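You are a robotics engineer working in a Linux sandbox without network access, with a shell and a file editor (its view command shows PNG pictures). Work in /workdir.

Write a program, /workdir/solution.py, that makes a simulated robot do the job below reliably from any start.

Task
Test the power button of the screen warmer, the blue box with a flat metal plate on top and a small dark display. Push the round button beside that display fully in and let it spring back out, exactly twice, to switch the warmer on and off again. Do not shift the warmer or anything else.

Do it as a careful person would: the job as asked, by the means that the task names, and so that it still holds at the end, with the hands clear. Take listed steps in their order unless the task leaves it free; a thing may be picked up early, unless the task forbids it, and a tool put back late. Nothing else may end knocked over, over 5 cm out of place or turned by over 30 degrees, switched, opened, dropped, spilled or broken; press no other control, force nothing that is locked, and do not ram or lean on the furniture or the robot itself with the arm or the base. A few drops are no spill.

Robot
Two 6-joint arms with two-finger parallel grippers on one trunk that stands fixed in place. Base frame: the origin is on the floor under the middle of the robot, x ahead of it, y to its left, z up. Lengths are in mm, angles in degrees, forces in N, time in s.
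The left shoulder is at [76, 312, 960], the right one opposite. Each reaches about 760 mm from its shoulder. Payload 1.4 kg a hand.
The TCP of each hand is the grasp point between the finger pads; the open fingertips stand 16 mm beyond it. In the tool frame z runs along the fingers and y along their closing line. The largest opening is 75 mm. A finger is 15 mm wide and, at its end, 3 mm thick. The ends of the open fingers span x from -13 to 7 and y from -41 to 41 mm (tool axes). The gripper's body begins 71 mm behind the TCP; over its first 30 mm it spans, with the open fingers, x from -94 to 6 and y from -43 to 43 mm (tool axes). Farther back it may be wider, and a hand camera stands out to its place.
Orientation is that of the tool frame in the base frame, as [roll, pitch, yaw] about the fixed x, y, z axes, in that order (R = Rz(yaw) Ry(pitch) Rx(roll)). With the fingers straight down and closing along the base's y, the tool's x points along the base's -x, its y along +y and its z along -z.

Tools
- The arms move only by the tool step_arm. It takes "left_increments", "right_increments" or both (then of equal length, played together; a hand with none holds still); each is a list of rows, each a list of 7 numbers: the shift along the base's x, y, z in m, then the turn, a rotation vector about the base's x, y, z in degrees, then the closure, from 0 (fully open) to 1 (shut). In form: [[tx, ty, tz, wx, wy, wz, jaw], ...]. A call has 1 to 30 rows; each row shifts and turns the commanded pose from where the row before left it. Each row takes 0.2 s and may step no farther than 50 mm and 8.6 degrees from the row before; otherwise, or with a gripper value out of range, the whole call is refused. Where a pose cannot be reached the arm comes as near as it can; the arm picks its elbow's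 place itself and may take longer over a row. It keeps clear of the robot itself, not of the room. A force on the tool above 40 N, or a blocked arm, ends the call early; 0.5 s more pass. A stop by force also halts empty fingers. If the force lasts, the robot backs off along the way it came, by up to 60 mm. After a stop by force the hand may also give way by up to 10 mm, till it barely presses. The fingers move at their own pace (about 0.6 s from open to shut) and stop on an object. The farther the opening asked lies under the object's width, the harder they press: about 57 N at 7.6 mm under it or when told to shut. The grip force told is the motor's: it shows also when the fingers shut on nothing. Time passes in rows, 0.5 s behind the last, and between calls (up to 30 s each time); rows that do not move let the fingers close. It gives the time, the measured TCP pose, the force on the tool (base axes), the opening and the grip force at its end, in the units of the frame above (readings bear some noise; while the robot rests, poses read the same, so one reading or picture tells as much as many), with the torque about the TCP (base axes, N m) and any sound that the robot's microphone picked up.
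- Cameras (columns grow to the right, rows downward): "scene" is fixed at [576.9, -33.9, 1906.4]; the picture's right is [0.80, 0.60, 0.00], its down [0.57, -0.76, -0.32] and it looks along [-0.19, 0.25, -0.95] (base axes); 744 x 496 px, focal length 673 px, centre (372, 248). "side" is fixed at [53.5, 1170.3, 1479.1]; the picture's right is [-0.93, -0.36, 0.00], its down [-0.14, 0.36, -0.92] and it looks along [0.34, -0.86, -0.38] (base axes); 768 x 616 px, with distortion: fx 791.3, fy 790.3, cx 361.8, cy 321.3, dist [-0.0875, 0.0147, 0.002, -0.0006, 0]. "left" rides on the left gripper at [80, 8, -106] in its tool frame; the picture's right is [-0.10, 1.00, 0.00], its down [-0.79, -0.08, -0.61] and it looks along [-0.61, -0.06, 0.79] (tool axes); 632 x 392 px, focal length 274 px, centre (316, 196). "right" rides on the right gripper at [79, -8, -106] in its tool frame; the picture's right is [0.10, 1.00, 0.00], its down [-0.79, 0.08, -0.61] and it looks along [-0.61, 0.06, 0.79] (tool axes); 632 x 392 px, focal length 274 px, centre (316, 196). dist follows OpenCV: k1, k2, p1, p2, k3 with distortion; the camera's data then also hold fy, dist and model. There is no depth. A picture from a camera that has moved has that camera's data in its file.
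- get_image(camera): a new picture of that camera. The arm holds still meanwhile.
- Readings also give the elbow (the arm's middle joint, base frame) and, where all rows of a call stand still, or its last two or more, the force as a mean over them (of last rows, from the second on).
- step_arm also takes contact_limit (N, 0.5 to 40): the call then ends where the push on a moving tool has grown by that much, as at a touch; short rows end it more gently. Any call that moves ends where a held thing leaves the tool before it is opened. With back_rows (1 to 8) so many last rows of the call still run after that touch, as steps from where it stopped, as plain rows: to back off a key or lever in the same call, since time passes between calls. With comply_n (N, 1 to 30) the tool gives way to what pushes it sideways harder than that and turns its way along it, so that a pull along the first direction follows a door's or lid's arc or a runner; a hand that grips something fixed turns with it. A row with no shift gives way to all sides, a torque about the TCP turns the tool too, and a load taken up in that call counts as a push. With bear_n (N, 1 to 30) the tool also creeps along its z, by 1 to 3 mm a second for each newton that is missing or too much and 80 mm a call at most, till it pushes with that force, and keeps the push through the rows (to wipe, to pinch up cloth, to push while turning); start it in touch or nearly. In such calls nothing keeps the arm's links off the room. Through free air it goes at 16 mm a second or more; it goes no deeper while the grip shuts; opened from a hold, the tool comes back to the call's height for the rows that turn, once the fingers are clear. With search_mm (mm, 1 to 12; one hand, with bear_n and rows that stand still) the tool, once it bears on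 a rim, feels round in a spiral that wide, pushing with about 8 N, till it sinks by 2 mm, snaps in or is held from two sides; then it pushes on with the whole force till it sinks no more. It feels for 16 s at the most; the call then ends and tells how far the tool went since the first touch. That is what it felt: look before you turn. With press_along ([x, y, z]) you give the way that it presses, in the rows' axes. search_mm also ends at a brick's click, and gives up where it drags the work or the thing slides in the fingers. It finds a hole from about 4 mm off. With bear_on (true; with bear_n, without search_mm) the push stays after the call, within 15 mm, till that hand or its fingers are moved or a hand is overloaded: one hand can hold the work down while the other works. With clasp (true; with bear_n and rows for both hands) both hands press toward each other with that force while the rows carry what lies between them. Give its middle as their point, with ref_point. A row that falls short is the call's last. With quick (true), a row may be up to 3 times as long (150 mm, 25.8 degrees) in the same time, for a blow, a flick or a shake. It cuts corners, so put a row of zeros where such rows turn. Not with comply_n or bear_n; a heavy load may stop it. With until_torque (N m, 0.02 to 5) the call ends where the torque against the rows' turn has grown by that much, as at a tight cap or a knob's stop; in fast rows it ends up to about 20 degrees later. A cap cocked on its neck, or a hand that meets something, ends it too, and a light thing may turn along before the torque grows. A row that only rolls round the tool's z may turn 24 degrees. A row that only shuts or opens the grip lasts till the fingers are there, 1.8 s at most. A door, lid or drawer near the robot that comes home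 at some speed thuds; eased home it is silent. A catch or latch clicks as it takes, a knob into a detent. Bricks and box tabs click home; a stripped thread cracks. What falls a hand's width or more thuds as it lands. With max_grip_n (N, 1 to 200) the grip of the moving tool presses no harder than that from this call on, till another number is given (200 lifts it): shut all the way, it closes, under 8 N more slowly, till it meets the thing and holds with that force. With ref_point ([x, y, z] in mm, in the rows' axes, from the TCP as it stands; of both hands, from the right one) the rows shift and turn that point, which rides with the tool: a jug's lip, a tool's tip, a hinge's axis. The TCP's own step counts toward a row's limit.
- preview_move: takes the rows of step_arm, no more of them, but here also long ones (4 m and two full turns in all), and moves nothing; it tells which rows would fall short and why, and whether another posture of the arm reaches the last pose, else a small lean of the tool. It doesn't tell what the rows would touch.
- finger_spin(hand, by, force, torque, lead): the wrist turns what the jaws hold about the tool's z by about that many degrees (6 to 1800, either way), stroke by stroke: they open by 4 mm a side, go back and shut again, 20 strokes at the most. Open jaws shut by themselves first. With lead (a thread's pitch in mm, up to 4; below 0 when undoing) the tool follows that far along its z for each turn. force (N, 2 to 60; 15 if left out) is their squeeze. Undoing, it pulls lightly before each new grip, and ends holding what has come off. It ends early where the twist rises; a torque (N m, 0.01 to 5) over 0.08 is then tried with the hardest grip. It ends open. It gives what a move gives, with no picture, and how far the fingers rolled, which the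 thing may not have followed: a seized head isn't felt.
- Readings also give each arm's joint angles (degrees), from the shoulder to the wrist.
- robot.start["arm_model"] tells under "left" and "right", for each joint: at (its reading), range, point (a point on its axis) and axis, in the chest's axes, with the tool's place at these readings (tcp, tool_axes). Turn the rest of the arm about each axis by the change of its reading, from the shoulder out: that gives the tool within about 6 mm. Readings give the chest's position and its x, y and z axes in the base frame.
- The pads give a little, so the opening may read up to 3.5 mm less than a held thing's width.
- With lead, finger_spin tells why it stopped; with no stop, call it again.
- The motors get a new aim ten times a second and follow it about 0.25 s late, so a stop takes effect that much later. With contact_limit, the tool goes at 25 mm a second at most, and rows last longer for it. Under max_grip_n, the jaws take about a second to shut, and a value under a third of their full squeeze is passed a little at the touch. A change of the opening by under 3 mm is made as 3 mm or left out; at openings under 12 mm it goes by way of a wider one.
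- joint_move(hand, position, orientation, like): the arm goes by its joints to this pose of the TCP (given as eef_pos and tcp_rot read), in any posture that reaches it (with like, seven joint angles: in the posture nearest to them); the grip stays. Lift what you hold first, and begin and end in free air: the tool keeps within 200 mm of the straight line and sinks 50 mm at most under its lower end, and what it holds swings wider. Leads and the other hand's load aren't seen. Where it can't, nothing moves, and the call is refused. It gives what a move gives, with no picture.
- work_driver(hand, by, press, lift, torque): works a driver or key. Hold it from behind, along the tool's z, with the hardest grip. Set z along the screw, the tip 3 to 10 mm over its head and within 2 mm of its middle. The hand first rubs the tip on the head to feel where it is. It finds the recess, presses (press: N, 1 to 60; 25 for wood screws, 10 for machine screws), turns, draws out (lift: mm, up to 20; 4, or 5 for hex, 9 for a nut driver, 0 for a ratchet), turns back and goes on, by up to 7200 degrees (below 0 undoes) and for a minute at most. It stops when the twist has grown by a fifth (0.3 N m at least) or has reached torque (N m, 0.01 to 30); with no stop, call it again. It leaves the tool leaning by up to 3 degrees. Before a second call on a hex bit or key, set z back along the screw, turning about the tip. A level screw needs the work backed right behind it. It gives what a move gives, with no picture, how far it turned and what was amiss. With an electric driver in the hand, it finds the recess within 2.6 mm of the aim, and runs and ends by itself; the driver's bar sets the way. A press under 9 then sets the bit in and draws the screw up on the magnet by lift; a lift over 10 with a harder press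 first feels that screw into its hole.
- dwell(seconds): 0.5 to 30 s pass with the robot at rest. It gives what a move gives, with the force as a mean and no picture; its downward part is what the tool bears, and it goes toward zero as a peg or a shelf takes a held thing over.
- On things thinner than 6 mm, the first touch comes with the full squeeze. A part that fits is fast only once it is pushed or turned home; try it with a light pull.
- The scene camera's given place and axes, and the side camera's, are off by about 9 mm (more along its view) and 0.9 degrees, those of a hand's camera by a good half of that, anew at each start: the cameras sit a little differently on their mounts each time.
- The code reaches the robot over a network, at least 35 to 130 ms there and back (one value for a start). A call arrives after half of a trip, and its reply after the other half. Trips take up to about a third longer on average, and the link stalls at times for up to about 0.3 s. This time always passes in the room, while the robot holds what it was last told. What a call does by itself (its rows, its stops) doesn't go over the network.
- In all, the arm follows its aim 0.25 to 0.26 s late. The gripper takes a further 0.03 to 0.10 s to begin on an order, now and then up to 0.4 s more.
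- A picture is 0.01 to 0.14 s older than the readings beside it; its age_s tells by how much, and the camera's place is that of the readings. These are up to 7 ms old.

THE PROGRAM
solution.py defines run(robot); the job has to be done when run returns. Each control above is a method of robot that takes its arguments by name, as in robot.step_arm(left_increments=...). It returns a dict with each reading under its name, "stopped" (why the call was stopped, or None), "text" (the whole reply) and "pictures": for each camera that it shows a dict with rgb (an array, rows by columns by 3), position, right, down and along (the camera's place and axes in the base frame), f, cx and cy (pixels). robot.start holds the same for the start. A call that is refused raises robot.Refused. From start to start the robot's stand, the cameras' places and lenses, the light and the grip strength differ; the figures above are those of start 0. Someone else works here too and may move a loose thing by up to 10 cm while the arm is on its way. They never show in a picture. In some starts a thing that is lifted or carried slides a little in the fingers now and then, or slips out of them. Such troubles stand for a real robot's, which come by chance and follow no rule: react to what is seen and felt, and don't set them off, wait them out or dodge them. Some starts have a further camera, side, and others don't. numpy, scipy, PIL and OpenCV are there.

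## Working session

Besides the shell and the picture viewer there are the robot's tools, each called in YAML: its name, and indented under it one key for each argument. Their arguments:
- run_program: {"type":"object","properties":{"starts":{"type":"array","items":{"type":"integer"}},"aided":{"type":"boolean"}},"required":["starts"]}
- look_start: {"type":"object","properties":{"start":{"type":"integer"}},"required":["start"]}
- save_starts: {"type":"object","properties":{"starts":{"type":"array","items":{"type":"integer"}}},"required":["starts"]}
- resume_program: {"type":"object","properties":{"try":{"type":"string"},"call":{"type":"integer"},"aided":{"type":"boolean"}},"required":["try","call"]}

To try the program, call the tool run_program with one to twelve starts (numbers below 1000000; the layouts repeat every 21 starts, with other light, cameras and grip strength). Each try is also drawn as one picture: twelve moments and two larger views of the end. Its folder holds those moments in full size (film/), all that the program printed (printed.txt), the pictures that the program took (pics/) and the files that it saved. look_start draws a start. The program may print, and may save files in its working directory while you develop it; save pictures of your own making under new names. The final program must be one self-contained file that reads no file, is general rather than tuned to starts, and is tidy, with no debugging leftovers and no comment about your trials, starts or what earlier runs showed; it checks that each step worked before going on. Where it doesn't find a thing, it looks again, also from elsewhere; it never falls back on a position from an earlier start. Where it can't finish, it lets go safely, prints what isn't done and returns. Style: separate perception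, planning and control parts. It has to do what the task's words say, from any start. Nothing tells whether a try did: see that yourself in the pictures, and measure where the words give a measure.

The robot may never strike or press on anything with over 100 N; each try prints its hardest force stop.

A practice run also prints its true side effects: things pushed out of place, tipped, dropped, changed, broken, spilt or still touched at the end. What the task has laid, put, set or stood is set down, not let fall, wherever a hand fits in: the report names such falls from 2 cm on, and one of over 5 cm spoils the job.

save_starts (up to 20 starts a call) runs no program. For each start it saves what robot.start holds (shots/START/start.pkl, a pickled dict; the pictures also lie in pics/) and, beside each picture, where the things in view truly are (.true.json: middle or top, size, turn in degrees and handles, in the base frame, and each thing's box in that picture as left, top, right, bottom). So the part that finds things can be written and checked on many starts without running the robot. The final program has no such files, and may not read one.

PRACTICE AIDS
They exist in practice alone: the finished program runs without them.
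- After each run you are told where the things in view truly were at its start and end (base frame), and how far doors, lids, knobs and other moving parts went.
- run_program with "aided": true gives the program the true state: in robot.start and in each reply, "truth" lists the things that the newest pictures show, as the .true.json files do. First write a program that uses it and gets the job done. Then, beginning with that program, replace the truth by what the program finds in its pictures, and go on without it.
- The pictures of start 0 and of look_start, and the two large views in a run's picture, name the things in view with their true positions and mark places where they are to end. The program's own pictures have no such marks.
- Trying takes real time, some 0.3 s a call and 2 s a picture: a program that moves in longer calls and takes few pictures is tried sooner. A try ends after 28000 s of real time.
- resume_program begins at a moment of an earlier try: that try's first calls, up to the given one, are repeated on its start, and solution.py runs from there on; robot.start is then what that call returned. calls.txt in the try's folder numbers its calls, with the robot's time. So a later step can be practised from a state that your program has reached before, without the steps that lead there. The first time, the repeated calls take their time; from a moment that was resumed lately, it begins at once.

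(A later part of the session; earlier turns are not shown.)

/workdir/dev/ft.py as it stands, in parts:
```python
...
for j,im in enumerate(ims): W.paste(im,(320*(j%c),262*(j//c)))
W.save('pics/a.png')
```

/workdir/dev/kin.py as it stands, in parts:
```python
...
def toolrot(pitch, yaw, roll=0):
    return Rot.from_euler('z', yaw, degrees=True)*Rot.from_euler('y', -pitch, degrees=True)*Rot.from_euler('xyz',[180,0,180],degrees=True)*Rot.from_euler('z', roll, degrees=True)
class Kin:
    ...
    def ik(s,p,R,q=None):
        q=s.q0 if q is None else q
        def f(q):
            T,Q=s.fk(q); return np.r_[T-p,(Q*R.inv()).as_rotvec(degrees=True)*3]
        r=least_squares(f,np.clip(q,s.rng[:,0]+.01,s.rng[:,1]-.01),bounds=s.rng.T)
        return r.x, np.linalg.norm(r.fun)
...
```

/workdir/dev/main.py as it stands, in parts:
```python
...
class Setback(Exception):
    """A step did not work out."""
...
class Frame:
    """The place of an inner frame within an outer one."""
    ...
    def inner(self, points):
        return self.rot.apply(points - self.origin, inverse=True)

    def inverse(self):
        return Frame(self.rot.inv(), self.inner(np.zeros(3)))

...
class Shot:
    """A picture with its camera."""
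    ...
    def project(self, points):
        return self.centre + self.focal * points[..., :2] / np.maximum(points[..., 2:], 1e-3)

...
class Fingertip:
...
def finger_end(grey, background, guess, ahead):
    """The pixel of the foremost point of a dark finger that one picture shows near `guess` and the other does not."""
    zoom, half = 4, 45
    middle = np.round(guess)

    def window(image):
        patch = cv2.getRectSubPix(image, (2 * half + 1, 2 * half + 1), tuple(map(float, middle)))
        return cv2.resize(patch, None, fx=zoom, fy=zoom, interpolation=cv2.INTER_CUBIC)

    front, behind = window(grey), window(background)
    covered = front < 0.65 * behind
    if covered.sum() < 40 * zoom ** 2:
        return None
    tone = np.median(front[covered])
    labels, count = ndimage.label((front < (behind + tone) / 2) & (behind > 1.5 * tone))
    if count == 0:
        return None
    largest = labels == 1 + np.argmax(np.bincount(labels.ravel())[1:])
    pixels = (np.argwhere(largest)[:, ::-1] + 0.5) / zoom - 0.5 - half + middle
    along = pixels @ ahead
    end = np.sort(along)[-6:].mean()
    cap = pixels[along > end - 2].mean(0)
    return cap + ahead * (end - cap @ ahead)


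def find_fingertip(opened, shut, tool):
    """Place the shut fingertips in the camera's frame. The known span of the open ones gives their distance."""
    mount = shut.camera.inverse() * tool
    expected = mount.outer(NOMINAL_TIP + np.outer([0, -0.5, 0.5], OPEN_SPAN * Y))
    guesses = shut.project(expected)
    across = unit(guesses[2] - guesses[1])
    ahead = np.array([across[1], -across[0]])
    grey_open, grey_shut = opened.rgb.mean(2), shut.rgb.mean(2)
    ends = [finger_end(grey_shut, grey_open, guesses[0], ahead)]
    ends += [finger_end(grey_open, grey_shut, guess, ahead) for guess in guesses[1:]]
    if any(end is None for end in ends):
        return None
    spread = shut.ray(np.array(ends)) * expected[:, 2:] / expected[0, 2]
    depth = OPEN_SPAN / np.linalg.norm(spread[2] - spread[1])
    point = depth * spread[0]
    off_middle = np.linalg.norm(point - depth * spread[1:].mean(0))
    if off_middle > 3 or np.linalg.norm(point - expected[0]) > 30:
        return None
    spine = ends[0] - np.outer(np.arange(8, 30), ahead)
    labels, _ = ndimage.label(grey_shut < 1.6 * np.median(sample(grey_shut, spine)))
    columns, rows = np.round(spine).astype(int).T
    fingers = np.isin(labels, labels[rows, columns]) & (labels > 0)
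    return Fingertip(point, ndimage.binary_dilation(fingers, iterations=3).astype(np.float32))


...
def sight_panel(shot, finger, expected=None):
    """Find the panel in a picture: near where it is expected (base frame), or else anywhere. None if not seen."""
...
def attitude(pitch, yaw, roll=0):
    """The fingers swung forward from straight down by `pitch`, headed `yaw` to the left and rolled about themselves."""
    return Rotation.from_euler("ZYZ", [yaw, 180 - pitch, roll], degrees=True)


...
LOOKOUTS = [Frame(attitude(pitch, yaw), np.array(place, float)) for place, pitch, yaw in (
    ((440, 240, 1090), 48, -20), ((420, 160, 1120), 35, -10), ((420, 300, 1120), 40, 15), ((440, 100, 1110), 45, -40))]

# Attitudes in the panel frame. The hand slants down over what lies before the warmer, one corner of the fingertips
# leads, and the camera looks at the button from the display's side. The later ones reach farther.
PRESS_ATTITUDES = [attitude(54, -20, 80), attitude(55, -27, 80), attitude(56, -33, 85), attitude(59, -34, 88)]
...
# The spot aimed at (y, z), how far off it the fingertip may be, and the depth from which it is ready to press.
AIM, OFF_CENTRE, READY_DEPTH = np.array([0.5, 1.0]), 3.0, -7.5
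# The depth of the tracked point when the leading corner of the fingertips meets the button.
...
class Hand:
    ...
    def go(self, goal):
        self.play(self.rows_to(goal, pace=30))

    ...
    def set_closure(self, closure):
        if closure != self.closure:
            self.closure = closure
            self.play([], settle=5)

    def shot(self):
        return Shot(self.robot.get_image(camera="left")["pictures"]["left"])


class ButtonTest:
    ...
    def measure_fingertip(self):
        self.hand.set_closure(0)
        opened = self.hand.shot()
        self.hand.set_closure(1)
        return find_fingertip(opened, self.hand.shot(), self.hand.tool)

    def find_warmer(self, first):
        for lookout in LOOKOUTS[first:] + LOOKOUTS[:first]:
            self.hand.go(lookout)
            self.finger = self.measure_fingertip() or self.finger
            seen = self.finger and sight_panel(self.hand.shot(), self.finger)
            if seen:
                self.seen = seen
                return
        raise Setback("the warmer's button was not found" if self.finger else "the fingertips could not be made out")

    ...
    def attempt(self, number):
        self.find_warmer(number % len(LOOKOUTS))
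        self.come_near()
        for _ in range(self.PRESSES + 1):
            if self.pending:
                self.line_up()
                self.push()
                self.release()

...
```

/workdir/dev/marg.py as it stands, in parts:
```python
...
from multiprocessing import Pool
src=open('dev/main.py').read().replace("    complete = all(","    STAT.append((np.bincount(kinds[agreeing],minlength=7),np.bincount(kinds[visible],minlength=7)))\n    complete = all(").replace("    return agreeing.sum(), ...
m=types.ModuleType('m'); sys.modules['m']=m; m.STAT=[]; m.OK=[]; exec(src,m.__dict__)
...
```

```bash
cd /workdir && ls runs/013_start1635 runs/013_start1635/pics | head -80; cat runs/013_start1635/calls.txt | cut -c1-200 | head -60; cat runs/013_start1635/pics/$(ls runs/013_start1635/pics | grep json | sed -n 8p)
```

```text
runs/013_start1635:
calls.txt
film
film.png
pics
printed.txt
solution.py

runs/013_start1635/pics:
000_left.json
000_left.png
000_right.json
000_right.png
000_scene.json
000_scene.png
000_side.json
000_side.png
002_left.json
002_left.png
005_left.json
005_left.png
006_left.json
006_left.png
009_left.json
009_left.png
013_left.json
013_left.png
015_left.json
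015_left.png
018_left.json
018_left.png
020_left.json
020_left.png
022_left.json
022_left.png
024_left.json
024_left.png
027_left.json
027_left.png
029_left.json
029_left.png
031_left.json
031_left.png
033_left.json
033_left.png
036_left.json
036_left.png
038_left.json
038_left.png
040_left.json
040_left.png
042_left.json
042_left.png
045_left.json
045_left.png
047_left.json
047_left.png
049_left.json
049_left.png
052_left.json
052_left.png
054_left.json
054_left.png
056_left.json
056_left.png
058_left.json
058_left.png
061_left.json
061_left.png
1 3.4 s step_arm
2 3.6 s get_image
3 5.6 s step_arm
4 5.7 s get_image
5 5.8 s get_image
6 6.2 s preview_move
7 10.4 s step_arm
8 10.5 s get_image
9 10.9 s preview_move
10 12.6 s step_arm
11 12.7 s get_image
12 14.4 s step_arm
13 14.5 s get_image
14 16.2 s step_arm
15 16.3 s get_image
16 17.6 s step_arm
17 17.7 s get_image
18 18.9 s step_arm
19 19.1 s get_image
20 20.3 s step_arm
21 20.5 s get_image
22 21.7 s step_arm
23 21.8 s get_image
24 23.1 s step_arm
25 23.2 s get_image
26 24.7 s step_arm
27 24.8 s get_image
28 26.1 s step_arm
29 26.2 s get_image
30 27.4 s step_arm
31 27.6 s get_image
32 28.8 s step_arm
33 28.9 s get_image
34 30.2 s step_arm
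35 30.3 s get_image
36 32.4 s step_arm
37 32.5 s get_image
38 34.2 s step_arm
39 34.3 s get_image
40 35.9 s step_arm
41 36.0 s get_image
42 37.3 s step_arm
43 37.4 s get_image
44 38.7 s step_arm
45 38.8 s get_image
46 40.1 s step_arm
47 40.2 s get_image
48 41.5 s step_arm
49 41.6 s get_image
50 43.0 s step_arm
51 43.1 s get_image
52 45.2 s step_arm
53 45.5 s get_image
54 48.3 s step_arm
{"position": [491.8, 231.1, 1098.9], "right": [0.5125, -0.0325, 0.8581], "down": [-0.6984, -0.5973, 0.3945], "along": [0.4996, -0.8014, -0.3288], "f": 273.9, "cx": 316.0, "cy": 196.0, "age_s": 0.029}
```

```bash
cd /workdir && cat > dev/replay.py <<'E'
"""replay the pictures of an unaided try through the perception"""
import sys, glob, json, numpy as np
from PIL import Image
sys.path.insert(0,'dev'); import main as m
np.set_printoptions(suppress=True,precision=1,linewidth=200,floatmode='fixed')
def load(f):
    d=json.load(open(f[:-3]+'json')); d['rgb']=np.array(Image.open(f).convert('RGB')); return d
def replay(d):
    fs=sorted(glob.glob(d+'/pics/*_left.png'))
    fs=[f for f in fs if '/000_' not in f]
    P=[load(f) for f in fs]; S=[m.Shot(p) for p in P]
    # nominal mount: camera in tool frame
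    ax=np.array([[-0.10,1.00,0.00],[-0.79,-0.08,-0.61],[-0.61,-0.06,0.79]])
    cam=m.Frame(m.Rotation.from_matrix(ax.T),np.array([80.,8,-106]))
    fg=None
    for k in range(3):
        fg=m.find_fingertip(S[k],S[k+1],S[k+1].camera*cam.inverse())
        if fg: break
    prev=None; out=[]
    for f,s in zip(fs[k+2:],S[k+2:]):
        v=m.sight_panel(s,fg,prev); prev=v.panel if v else prev
        out.append((f,v))
    return fg,out
if __name__=='__main__':
    for d in sys.argv[1:]:
        fg,out=replay(d); print(d,fg.point)
        for f,v in out: print(f[-12:-9], f"tip {v.tip} trav {v.travel:5.2f} lit {int(v.lit)} W {v.panel.origin}" if v else None)
E
python dev/replay.py runs/013_start1635
```

```text
runs/013_start1635 [ -3.2 -14.3 146.3]
006 tip [-224.6  206.5  132.0] trav -0.53 lit 0 W [694.4  33.3 980.1]
009 tip [-81.1  97.5  89.1] trav  0.02 lit 0 W [666.6  21.3 971.2]
013 tip [-56.5  38.6  51.9] trav -0.01 lit 0 W [659.6  20.5 962.0]
015 tip [-36.0  18.9  29.7] trav -0.06 lit 0 W [657.0  20.5 957.9]
018 tip [-22.0   5.0  16.5] trav -0.05 lit 0 W [655.0  20.9 955.3]
020 tip [-17.2   1.9   6.2] trav -0.09 lit 0 W [654.7  21.4 954.4]
022 tip [-12.1  -1.3   3.0] trav -0.10 lit 0 W [654.4  22.3 953.6]
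024 tip [-10.8  -1.9   1.3] trav -0.07 lit 0 W [655.2  23.8 953.3]
027 tip [-8.8 -2.7  1.4] trav -0.09 lit 0 W [655.5  24.3 952.9]
029 tip [-6.5  0.8  1.7] trav -0.03 lit 0 W [655.7  24.4 953.5]
031 tip [0.5 2.4 4.9] trav  0.39 lit 1 W [656.3  24.1 953.3]
033 tip [0.5 2.4 5.1] trav  0.29 lit 1 W [656.8  24.5 953.1]
036 tip [0.5 2.3 4.8] trav  0.45 lit 1 W [657.1  24.5 952.7]
038 tip [ 0.2  0.7 -6.5] trav  1.00 lit 1 W [656.7  25.9 953.2]
040 tip [ 0.0 -0.6 -3.0] trav  0.93 lit 1 W [657.8  25.6 953.1]
042 tip [-46.1  25.1  24.4] trav -0.14 lit 1 W [657.7  21.8 960.6]
045 tip [-30.8  10.0  31.5] trav  0.04 lit 1 W [656.1  19.8 956.4]
047 tip [-20.4   2.1  11.8] trav -0.07 lit 1 W [654.8  20.8 954.8]
049 tip [-13.6  -2.1   6.3] trav -0.08 lit 1 W [654.2  21.2 953.7]
052 tip [-10.8  -3.8   3.1] trav -0.08 lit 1 W [654.8  23.4 953.1]
054 tip [-10.1  -2.7   1.0] trav -0.09 lit 1 W [655.6  24.5 953.1]
056 tip [-7.5  0.8  0.5] trav -0.03 lit 1 W [655.5  24.5 953.3]
058 tip [0.5 1.4 6.1] trav -0.06 lit 0 W [656.5  24.3 953.1]
061 tip [-54.8  20.7  21.3] trav -0.04 lit 0 W [657.1  22.2 960.3]
```

```bash
cd /workdir && cat > dev/zoom.py <<'E'
import sys; sys.path.insert(0,'dev')
from replay import *
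import cv2
d=sys.argv[1]; ids=sys.argv[2].split(',')
fg,out=replay(d); V={f[-12:-9]:v for f,v in out}
T=[]
for i in ids:
    p=load(f'{d}/pics/{i}_left.png'); s=m.Shot(p); c=s.project(fg.point); z=6; h=40
    x0,y0=int(c[0])-h,int(c[1])-h
    im=cv2.resize(np.clip(p['rgb'][y0:y0+2*h,x0:x0+2*h]*1.6,0,255).astype(np.uint8),None,fx=z,fy=z,interpolation=cv2.INTER_CUBIC)
    q=lambda u:tuple(np.round((u-[x0,y0]+0.5)*z).astype(int))
    cv2.circle(im,q(c),3,(255,0,0),-1)
    cv2.putText(im,i,(5,20),0,0.7,(255,255,0),2); T.append(im)
while len(T)%3: T.append(T[0]*0)
Image.fromarray(np.vstack([np.hstack(T[k:k+3]) for k in range(0,len(T),3)])).save('pics/a.png')
E
python dev/zoom.py runs/013_start1635 005,029,031,038,056,058; for s in 105 211 317 423 529 2741 3847 4953 60059 70165 800271; do python dev/replay.py runs/013_start$s > /tmp/r_$s.txt; head -1 /tmp/r_$s.txt; awk '{ if (match($0,/tip \[ *(-?[0-9.]+)/,a) && a[1]>-4.5) { print "    " substr(p,1,46); p="" ; print "    " substr($0,1,46)} else p=$0 }' /tmp/r_$s.txt | grep -v '^ *$' | cut -c9- | tr '\n' '|' | sed 's/tip //g; s/trav //g; s/ lit / L/g; s/ W[^|]*|/|/g'; echo; done
```

```text
runs/013_start105 [ -4.0 -21.0 137.7]
[-6.2  1.0  0.5] -0.21 L0|[-2.4  0.3 -1.5]  0.84 L1|[-2.3  0.4 -0.7]  0.90 L1|[-6.4  0.3  0.4] -0.17 L1|[-2.6 -1.2 -2.1]  0.79 L0|[-2.5 -0.4 -2.4]  0.80 L0|
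runs/013_start211 [  4.1 -14.5 149.4]
[-6.4 -0.1  0.8]  0.01 L0|[-2.3 -1.1  1.3]  0.90 L1|[-2.2 -1.9  0.3]  0.98 L1|[-7.2  0.3  1.7]  0.08 L1|[-2.4 -1.9  2.4]  0.80 L0|[-2.2 -2.3  0.5]  1.01 L0|[-2.3 -1.5 -1.0]  0.99 L0|
runs/013_start317 [  5.6 -14.8 152.5]
[-6.9 -0.5  1.1] -0.16 L0|[-3.0 -2.1  0.0]  0.79 L1|[-2.5 -1.3 -3.6]  0.97 L1|[-2.4 -1.3 -3.4]  0.90 L1|[-7.3  1.0  0.5]  0.01 L1|[-2.5 -1.4 -3.5]  0.93 L0|[-2.5 -1.2 -2.7]  0.88 L0|
runs/013_start423 [ -1.8 -11.6 139.8]
[-7.1  0.3  1.2] -0.08 L0|[-2.2  2.7  2.1]  0.93 L1|[-1.8  2.2 -1.8]  1.10 L1|[-2.0  2.0 -0.1]  0.98 L1|[-7.2 -1.3  1.8] -0.07 L1|[-2.4 -2.6  1.7]  0.92 L0|[-2.2 -0.6 -1.3]  0.91 L0|
runs/013_start529 [ -2.5  -9.2 146.1]
[-7.3 -0.4  0.7]  0.02 L0|[-2.2 -0.5  3.3]  0.83 L1|[-2.0 -1.5  2.5]  1.08 L1|[-2.1 -1.5  2.7]  1.03 L1|[-7.4 -0.1  1.0]  0.07 L1|[-2.2 -1.3  2.9]  0.96 L0|[-2.0 -1.7  2.7]  1.07 L0|
runs/013_start2741 [ -1.3 -22.3 135.0]
[-5.8  0.7  0.8] -0.13 L0|[-2.5  0.2  1.3]  0.98 L1|[-2.4  0.4  0.4]  0.94 L1|[-7.1 -0.2  2.4] -0.05 L1|[-2.3 -1.4  0.5]  1.05 L0|[-2.5 -0.4  0.5]  0.95 L0|
runs/013_start3847 [ -1.4 -14.8 152.6]
[-7.4  0.9  1.6] -0.04 L0|[-2.3 -2.1  2.4]  0.74 L1|[-2.2 -1.7  1.9]  0.82 L1|[-6.3 -0.0  1.6] -0.01 L1|[-2.2 -1.2  2.9]  0.92 L0|[-2.1 -1.4 -0.2]  0.83 L0|
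runs/013_start4953 [ -2.0 -20.0 144.4]
[-6.0  0.6  0.3]  0.02 L0|[-2.6  1.2  3.5]  0.82 L1|[-2.3  0.7  1.7]  0.99 L1|[-2.6  0.7  1.3]  0.98 L1|[-6.1  0.5  1.3] -0.11 L1|[-2.5 -0.7  3.0]  0.96 L0|[-2.4  0.4  0.7]  0.96 L0|
runs/013_start60059 [ -4.1 -16.3 144.6]
[-6.7  0.3  1.2] -0.05 L0|[-2.6 -0.0 -1.1]  0.91 L1|[-2.5 -0.1 -0.9]  0.92 L1|[-5.8 -0.5  2.7]  0.00 L1|[-2.5 -1.9 -2.4]  0.94 L0|[-2.8 -1.4 -1.7]  0.91 L0|
runs/013_start70165 [ -4.3 -18.2 142.6]
[-5.6 -0.6  0.7]  0.03 L0|[-2.3 -0.3  1.4]  0.89 L1|[-2.2 -0.8  1.3]  0.93 L1|[-6.4 -0.3  0.4]  0.02 L1|[-2.2 -1.7  2.3]  0.89 L0|[-2.2 -2.8  0.6]  0.93 L0|
runs/013_start800271 [  2.3 -17.9 144.3]
[-7.4 -0.0  1.1] -0.11 L0|[-2.3 -0.5 -2.3]  0.92 L1|[-2.5  0.8 -0.2]  0.92 L1|[-6.5 -0.7  2.4] -0.13 L1|[-2.5  0.5  1.9]  0.90 L0|[-2.6  0.0 -0.6]  0.85 L0|
```

View /workdir/pics/a.png

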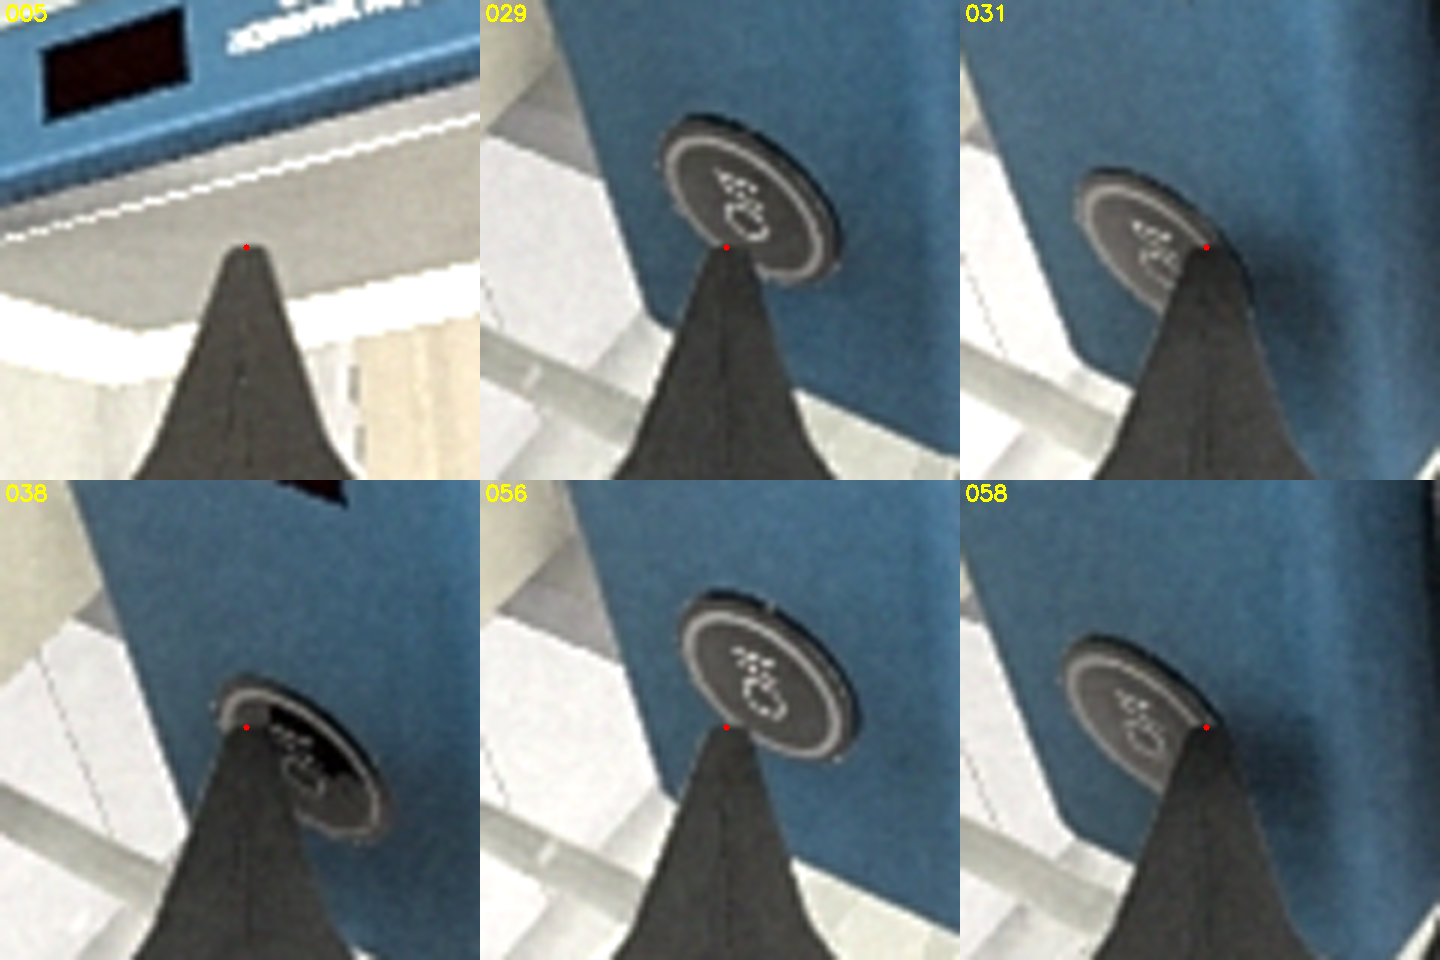

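```bash
cd /workdir && cat > dev/ends.py <<'E'
import sys; sys.path.insert(0,'dev')
from replay import *
import cv2
ax=np.array([[-0.10,1.00,0.00],[-0.79,-0.08,-0.61],[-0.61,-0.06,0.79]])
cam=m.Frame(m.Rotation.from_matrix(ax.T),np.array([80.,8,-106]))
rows=[]
for d in sys.argv[1:]:
    fs=[f for f in sorted(glob.glob(d+'/pics/*_left.png')) if '/000_' not in f][:2]
    P=[load(f) for f in fs]; S=[m.Shot(p) for p in P]
    E=[]; inner=m.finger_end
    def spy(*a): r=inner(*a); E.append(r); return r
    m.finger_end=spy; fg=m.find_fingertip(S[0],S[1],S[1].camera*cam.inverse()); m.finger_end=inner
    print(d,fg and fg.point,*E,'span %.2f'%np.linalg.norm(E[2]-E[1]),'mid',E[0]-(E[1]+E[2])/2)
    T=[]
    for e,p in zip([E[1],E[0],E[2],E[1],E[2]],[P[0],P[1],P[0],P[1],P[1]]):
        z=7;h=20; x0,y0=int(e[0])-h,int(e[1])-h
        im=cv2.resize(p['rgb'][y0:y0+2*h,x0:x0+2*h],None,fx=z,fy=z,interpolation=cv2.INTER_CUBIC)
        cv2.circle(im,tuple(np.round((e-[x0,y0]+0.5)*z).astype(int)),3,(255,0,0),-1); T.append(im)
    rows.append(np.hstack(T))
Image.fromarray(np.vstack(rows[:4])).save('pics/a.png')
E
python dev/ends.py runs/013_start1635 runs/013_start4953 runs/013_start317 runs/013_start105 runs/013_start{211,423,529,2741,3847,60059,70165,800271}
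```

```text
runs/013_start1635 [ -3.2 -14.3 146.3] [309.5 168.7] [241.0 174.1] [386.3 162.2] span 145.75 mid [-4.2  0.5]
runs/013_start4953 [ -2.0 -20.0 144.4] [311.7 157.6] [239.6 164.1] [386.7 150.9] span 147.69 mid [-1.4  0.1]
runs/013_start317 [  5.6 -14.8 152.5] [325.5 168.9] [256.9 174.9] [396.7 163.5] span 140.22 mid [-1.3 -0.3]
runs/013_start105 [ -4.0 -21.0 137.7] [307.5 153.8] [231.7 161.0] [385.8 146.5] span 154.78 mid [-1.2  0.1]
runs/013_start211 [  4.1 -14.5 149.4] [323.0 168.9] [252.8 174.9] [395.3 162.8] span 143.07 mid [-1.0  0.1]
runs/013_start423 [ -1.8 -11.6 139.8] [312.0 172.8] [237.2 178.8] [389.3 167.2] span 152.56 mid [-1.2 -0.2]
runs/013_start529 [ -2.5  -9.2 146.1] [310.8 178.2] [239.0 184.0] [384.3 171.9] span 145.84 mid [-0.8  0.3]
runs/013_start2741 [ -1.3 -22.3 135.0] [312.8 150.3] [235.4 157.4] [392.8 143.5] span 158.02 mid [-1.3 -0.2]
runs/013_start3847 [ -1.4 -14.8 152.6] [313.1 168.9] [244.6 174.6] [383.8 163.0] span 139.70 mid [-1.1  0.1]
runs/013_start60059 [ -4.1 -16.3 144.6] [307.7 164.6] [235.5 171.1] [382.3 158.5] span 147.32 mid [-1.1 -0.2]
runs/013_start70165 [ -4.3 -18.2 142.6] [307.2 160.5] [233.8 166.7] [382.7 154.0] span 149.44 mid [-1.0  0.2]
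runs/013_start800271 [  2.3 -17.9 144.3] [319.8 161.5] [247.3 167.9] [394.7 154.7] span 148.06 mid [-1.2  0.2]
```

View /workdir/pics/a.png

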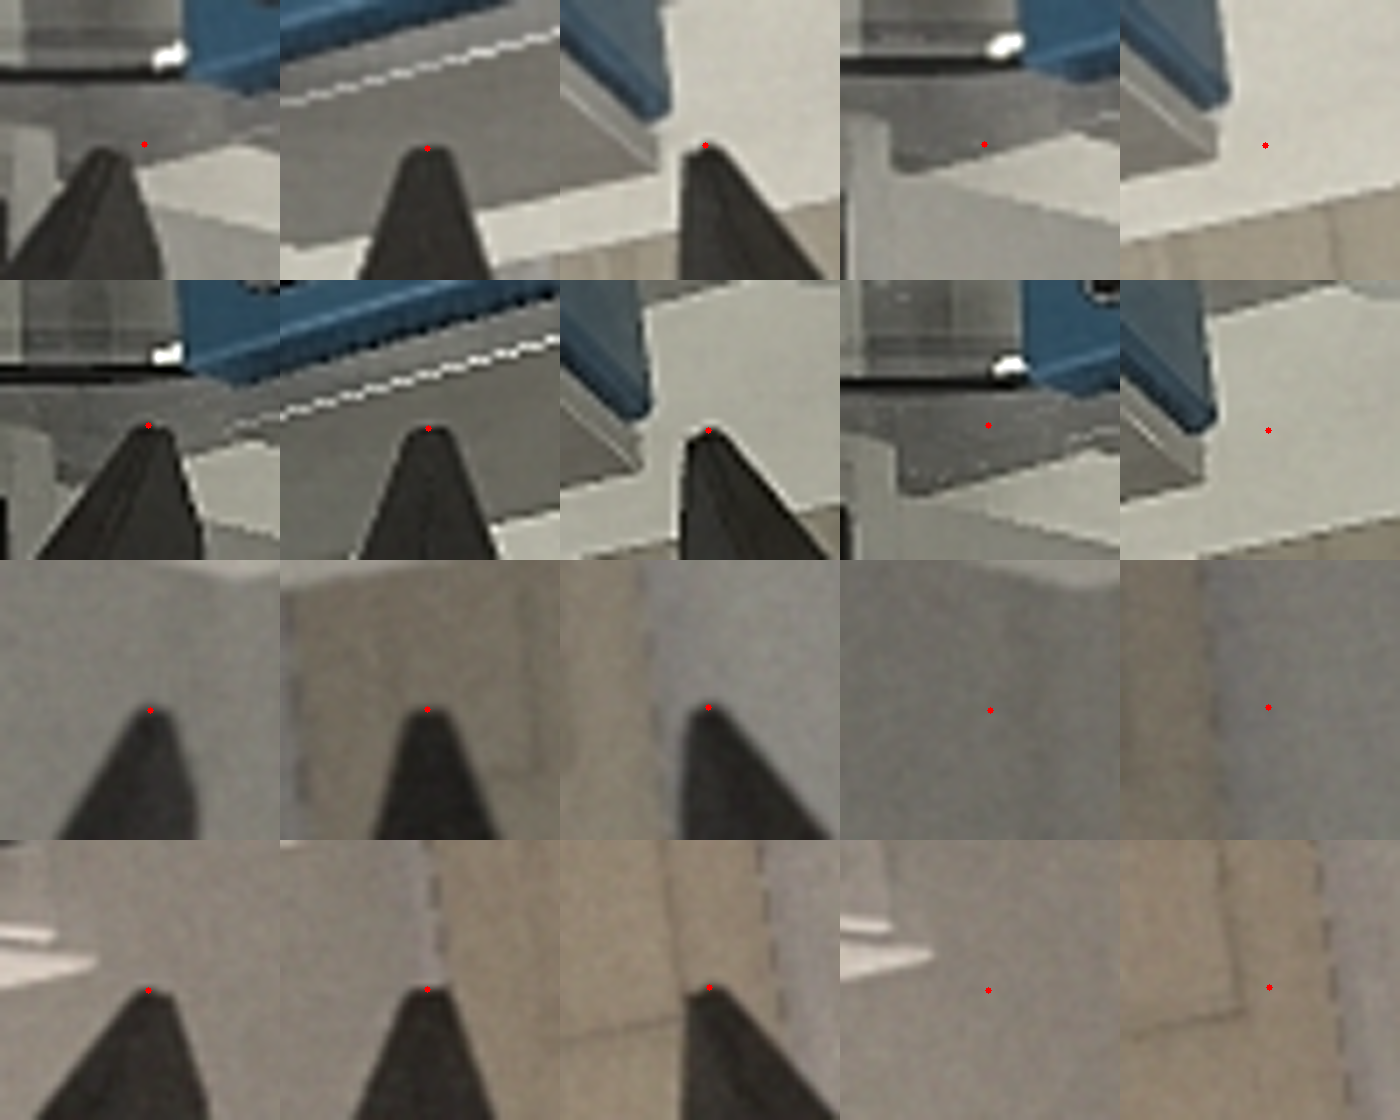

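```bash
cd /workdir && cp dev/main.py dev/main_v13.py && python - <<'E'
s=open('dev/main.py').read()
def rep(a,b):
    global s
    assert s.count(a)==1,a
    s=s.replace(a,b)
rep('''    labels, count = ndimage.label((front < (behind + tone) / 2) & (behind > 1.5 * tone))
    if count == 0:
        return None
    largest = labels == 1 + np.argmax(np.bincount(labels.ravel())[1:])
    pixels = (np.argwhere(largest)[:, ::-1] + 0.5) / zoom - 0.5 - half + middle
''','''    darker = (front < (behind + tone) / 2) & (behind > 1.5 * tone)
    # The background may shift a little between the pictures: its thin or pale slivers are no part of the finger.
    labels, count = ndimage.label(ndimage.binary_opening(darker & (front < 1.5 * tone), iterations=zoom + 1))
    if count == 0:
        return None
    core = labels == 1 + np.argmax(np.bincount(labels.ravel())[1:])
    finger = darker & (ndimage.distance_transform_edt(~core) <= 1.5 * zoom)
    pixels = (np.argwhere(finger)[:, ::-1] + 0.5) / zoom - 0.5 - half + middle
''')
rep('if off_middle > 3 or','if off_middle > 0.8 or')
open('dev/main.py','w').write(s)
E
cat > dev/ftest.py <<'E'
import sys, importlib, pickle, glob, cv2; sys.path.insert(0,'dev')
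from replay import *
from multiprocessing import Pool
import main_v13 as old
ax=np.array([[-0.10,1.00,0.00],[-0.79,-0.08,-0.61],[-0.61,-0.06,0.79]])
cam=m.Frame(m.Rotation.from_matrix(ax.T),np.array([80.,8,-106]))
def meas(mod,A,B):
    a,b=mod.Shot(A),mod.Shot(B); t=b.camera*mod.Frame(cam.rot,cam.origin).inverse()
    r=mod.find_fingertip(a,b,t); return r and r.point
pairs={}
for d in sorted(glob.glob('runs/013_*')):
    fs=[f for f in sorted(glob.glob(d+'/pics/*_left.png')) if '/000_' not in f][:2]; pairs[d[5:]]=[load(f) for f in fs]
for f in sorted(glob.glob('runs/01[012]_*/log.pkl')):
    log=pickle.load(open(f,'rb'))
    for i,e in enumerate(log):
        if e['tag'] in('find_warmer',): pairs[f[5:-8]+f'/{i}']=[log[i-2]['pic'],log[i-1]['pic']]
def matte(front,behind):
    g,h=front.mean(2),behind.mean(2); tone=np.median(g[(g<0.6*h)])
    a=np.clip((h-g)/np.maximum(h-tone,1),0,1)*(h>1.6*tone)
    core=cv2.erode((a>0.6).astype(np.uint8),np.ones((3,3)))>0
    near=cv2.dilate(core.astype(np.uint8),np.ones((9,9)))>0
    return np.where(core,1,a*near)[...,None],np.where(core[...,None],front,tone)
def synth(k):
    rng=np.random.default_rng(k); names=['013_start317','013_start105','010_start13/2','010_start15/2']
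    A,B=pairs[names[k%4]]; truth=meas(m,A,B)
    a,b=A['rgb'].astype(np.float32),B['rgb'].astype(np.float32)
    bg=list(pairs.values())[rng.integers(len(pairs))][1]['rgb'].astype(np.float32)[:150]
    bg=np.vstack([bg,bg[::-1],bg,bg[::-1]]); off=rng.uniform([-100,0],[100,200]); sh=rng.normal(0,1.2,2)
    out=[]
    for P,f,h,o in((A,a,b,off),(B,b,a,off+sh)):
        al,col=matte(f,h); back=cv2.warpAffine(bg,np.float32([[1,0,-o[0]],[0,1,-o[1]]]),(632,392),borderMode=cv2.BORDER_REFLECT)
        out.append(dict(P,rgb=np.clip(al*col+(1-al)*back+rng.normal(0,1.5,back.shape),0,255).astype(np.uint8)))
    return [np.nan if (p:=meas(mod,*out)) is None else np.linalg.norm(p-truth) for mod in(old,m)]
if __name__=='__main__':
    np.set_printoptions(precision=2)
    for n,(A,B) in pairs.items(): print(n.ljust(18),meas(old,A,B),meas(m,A,B))
    with Pool(2) as p: R=np.array(p.map(synth,range(int(sys.argv[1]))))
    for name,r in zip(('old','new'),R.T): print(name,'accepted %.2f'%np.isfinite(r).mean(),'err>1.5: %.3f'%(r>1.5).mean(),'>3: %.3f'%(r>3).mean(),'max %.1f'%np.nanmax(r),'median %.2f'%np.nanmedian(r))
E
timeout 550 python dev/ftest.py 400
```

```text
013_start105       [ -4.01 -20.98 137.71] [ -4.01 -20.98 137.71]
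013_start1635      [ -3.22 -14.33 146.31] [ -3.09 -13.77 140.60]
013_start211       [  4.12 -14.48 149.40] [  4.12 -14.48 149.40]
013_start2741      [ -1.34 -22.31 135.04] [ -1.34 -22.31 135.04]
013_start317       [  5.58 -14.84 152.52] [  5.58 -14.84 152.52]
013_start3847      [ -1.35 -14.80 152.63] [ -1.35 -14.80 152.63]
013_start423       [ -1.77 -11.60 139.78] [ -1.77 -11.60 139.78]
013_start4953      [ -2.01 -19.98 144.41] [ -2.01 -19.98 144.41]
013_start529       [ -2.49  -9.21 146.13] [ -2.49  -9.21 146.13]
013_start60059     [ -4.10 -16.32 144.61] [ -4.10 -16.32 144.61]
013_start70165     [ -4.32 -18.21 142.56] [ -4.32 -18.21 142.56]
013_start800271    [  2.28 -17.90 144.30] [  2.28 -17.90 144.30]
010_start10/2      [ -1.49 -17.51 137.37] [ -1.49 -17.51 137.37]
010_start12/2      [ -0.95 -12.06 142.04] [ -0.95 -12.06 142.04]
010_start13/2      [ -2.53 -14.00 143.38] [ -2.53 -14.00 143.38]
010_start15/2      [  5.91  -8.81 139.65] [  5.91  -8.81 139.65]
010_start22/2      [  0.50 -17.41 132.36] [  0.50 -17.41 132.36]
010_start31/2      [ -1.34 -12.24 149.41] [ -1.34 -12.24 149.41]
010_start6/2       [  0.31 -19.03 142.42] [  0.31 -19.03 142.42]
010_start7/2       [ -1.14 -18.63 143.81] [ -1.14 -18.63 143.81]
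011_start1/2       [  7.80 -14.69 144.77] [  7.80 -14.69 144.77]
011_start14/2      [ -1.54 -13.10 133.81] [ -1.54 -13.10 133.81]
011_start21/2      [  1.79 -14.32 139.97] [  1.79 -14.32 139.97]
011_start22/2      [  0.51 -17.42 132.38] [  0.51 -17.42 132.38]
011_start5/2       [  2.55 -17.09 130.94] [  2.55 -17.09 130.94]
011_start9/2       [ -5.24 -19.09 148.42] [ -5.24 -19.09 148.42]
012_start6/2       [  0.36 -19.16 142.37] [  0.36 -19.16 142.37]
012_start6/18      [  0.32 -19.00 142.39] None
012_start6/21      [  0.35 -19.00 142.63] [  0.35 -19.00 142.63]
012_start7/2       [ -1.14 -18.63 143.81] [ -1.14 -18.63 143.81]
012_start7/18      [ -1.14 -18.63 144.57] [ -1.14 -18.63 144.57]
012_start7/21      [ -1.14 -18.74 144.60] [ -1.14 -18.74 144.60]
012_start7/26      [ -1.10 -18.68 143.80] [ -1.10 -18.68 143.80]
012_start8/2       [  1.72 -19.66 138.74] [  1.72 -19.66 138.74]
012_start8/18      [  1.65 -19.45 140.03] [  1.65 -19.45 140.03]
012_start8/21      [  1.63 -19.32 139.19] [  1.63 -19.32 139.19]
012_start8/26      [  1.69 -19.32 138.73] [  1.69 -19.32 138.73]
old accepted 0.70 err>1.5: 0.075 >3: 0.052 max 13.3 median 0.10
new accepted 0.76 err>1.5: 0.018 >3: 0.000 max 2.2 median 0.10
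```

```bash
cd /workdir && cat dev/kin.py; sed -n 1,30p dev/reach2.py
```

```text
import numpy as np, pickle
from scipy.spatial.transform import Rotation as Rot
from scipy.optimize import least_squares
def toolrot(pitch, yaw, roll=0):
    return Rot.from_euler('z', yaw, degrees=True)*Rot.from_euler('y', -pitch, degrees=True)*Rot.from_euler('xyz',[180,0,180],degrees=True)*Rot.from_euler('z', roll, degrees=True)
class Kin:
    def __init__(s, start, h):
        m=start['arm_model'][h]; s.m=m; s.c=np.array(start['chest position'])
        s.idx=[i for i in range(7) if np.linalg.norm(m['axis'][i])>0.5]
        s.q0=np.array(m['at'])[s.idx]; s.rng=np.array(m['range'])[s.idx]
    def fk(s,q,pts=False):
        m=s.m; R=Rot.identity(); t=np.zeros(3); P=[];A=[]
        for k,i in enumerate(s.idx):
            a=np.array(m['axis'][i]); a/=np.linalg.norm(a); p=np.array(m['point'][i])
            P.append(R.apply(p)+t+s.c); A.append(R.apply(a))
            Ri=Rot.from_rotvec(a*np.radians(q[k]-s.q0[k]))
            t=R.apply(p-Ri.apply(p))+t; R=R*Ri
        T=R.apply(m['tcp'])+t+s.c; Q=R*Rot.from_matrix(np.array(m['tool_axes']).T)
        return (T,Q,np.array(P),np.array(A)) if pts else (T,Q)
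    def ik(s,p,R,q=None):
        q=s.q0 if q is None else q
        def f(q):
            T,Q=s.fk(q); return np.r_[T-p,(Q*R.inv()).as_rotvec(degrees=True)*3]
        r=least_squares(f,np.clip(q,s.rng[:,0]+.01,s.rng[:,1]-.01),bounds=s.rng.T)
        return r.x, np.linalg.norm(r.fun)
if __name__=='__main__':
    np.set_printoptions(suppress=True,precision=2)
    st=pickle.load(open('shots/0/start.pkl','rb'))
    for h in ['left','right']:
        K=Kin(st,h)
        for y in [182,82,-18,-118]:
            for pitch,yaw in [(45,-20),(45,0),(45,20)]:
                R=toolrot(pitch,yaw); p=np.array([670,y,928])-R.apply([0,0,16])
                q,e=K.ik(p,R); T,Q,P,A=K.fk(q,True)
                arm=[np.cross(A[i],np.array([670,y,928])-P[i])[0] for i in range(6)]
                print(h,y,pitch,yaw,q,round(e,1),'arms x',np.round(arm))
import sys; sys.path.insert(0,'dev')
from kin import *
np.set_printoptions(suppress=True,precision=0,linewidth=200)
st=pickle.load(open('shots/0/start.pkl','rb'))
K=Kin(st,'left'); print(K.rng)
for att in [(55,-20,80),(55,-30,80),(58,-30,80),(50,-10,80)]:
    R=toolrot(*att); print(att,'cam',R.apply([80-6,8,-122]),'body low',min(R.apply([x-6,y,-87])[2] for x in(-94,6) for y in (-43,43)), 'rail low',min(R.apply([x-6,y,-87])[2] for x in(-25,6) for y in (-43,43)))
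    for x in (600,670,700,730,770):
        row=[]
        for y in (-118,-68,-18,32,82,132,182):
            p=np.array([x+12,y,940])-R.apply([6,0,16])
            q,e=K.ik(p,R,np.array([24,46,72,10,92,-76.]))
            row.append(f'{e:5.1f}({q[2]:3.0f})')
        print('  ',x,*row)
```

```bash
cd /workdir && python - <<'E'
import sys; sys.path.insert(0,'dev')
from kin import *
np.set_printoptions(suppress=True,precision=0,linewidth=200)
st=pickle.load(open('shots/0/start.pkl','rb')); K=Kin(st,'left'); print(K.rng.T)
for pitch,yaw in ((48,-20),(62,-10),(56,-25),(66,-30),(52,0),(60,10),(42,-10)):
    q,e=K.ik(np.array([440,240,1090.]),toolrot(pitch,yaw),np.array([0,10,100,20,90,0.])); print(pitch,yaw,q,round(e,1))
E
python - <<'E'
s=open('/workdir/dev/main.py').read()
def rep(a,b):
    global s
    assert s.count(a)==1,a
    s=s.replace(a,b)
rep('''
# Attitudes in the panel frame. The hand slants''','''# Poses that show the fingers against different backgrounds, and how well two measurements of them have to agree.
FINGER_POSES = [Frame(attitude(pitch, yaw), LOOKOUTS[0].origin)
                for pitch, yaw in ((62, -10), (56, -25), (66, -30), (52, 0), (60, 10), (42, -10))]
FINGER_AGREEMENT = 1.2

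# Attitudes in the panel frame. The hand slants''')
rep('''        self.hand.set_closure(0)
        opened = self.hand.shot()
        self.hand.set_closure(1)
        return find_fingertip(opened, self.hand.shot(), self.hand.tool)
''','''        """Measure where the camera sees the fingertips until two measurements agree. The fingers end shut."""
        points = []
        for pose in FINGER_POSES:
            self.hand.go(pose)
            self.hand.set_closure(0)
            opened = self.hand.shot()
            self.hand.set_closure(1)
            finger = find_fingertip(opened, self.hand.shot(), self.hand.tool)
            if finger:
                for point in points:
                    if np.linalg.norm(finger.point - point) < FINGER_AGREEMENT:
                        return Fingertip((finger.point + point) / 2, finger.hidden)
                points.append(finger.point)
        raise Setback("the fingertips could not be made out")
''')
rep('''            self.finger = self.measure_fingertip() or self.finger
            seen = self.finger and sight_panel(self.hand.shot(), self.finger)
''','''            seen = sight_panel(self.hand.shot(), self.finger)
''')
rep('''raise Setback("the warmer's button was not found" if self.finger else "the fingertips could not be made out")''','''raise Setback("the warmer's button was not found")''')
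rep('''        self.find_warmer(number % len(LOOKOUTS))
''','''        self.finger = self.finger or self.measure_fingertip()
        self.find_warmer(number % len(LOOKOUTS))
''')
rep('np.array([0.5, 1.0]), 3.0, -7.5','np.array([0.5, 0.5]), 2.5, -7.5')
open('/workdir/dev/main.py','w').write(s)
E
cd /workdir && cat dev/main.py dev/wrap.py > solution.py && python -c "import solution"
```

```text
[[-148.  -88.    2.  -88.    2. -118.]
 [ 173.  118.  175.   88.  178.  118.]]
48 -20 [  5.  -6.  95.  43.  79. -10.] 0.0
62 -10 [  8. -17. 114.  21.  89.  -1.] 0.0
56 -25 [  2. -11. 105.  32.  72. -13.] 0.0
66 -30 [ -2. -16. 116.  18.  61. -14.] 0.0
52 0 [ 12.  -9. 101.  37. 100.   8.] 0.0
60 10 [ 17. -13. 109.  27. 113.  14.] 0.0
42 -10 [ 9. -1. 88. 51. 89. -1.] 0.0
```

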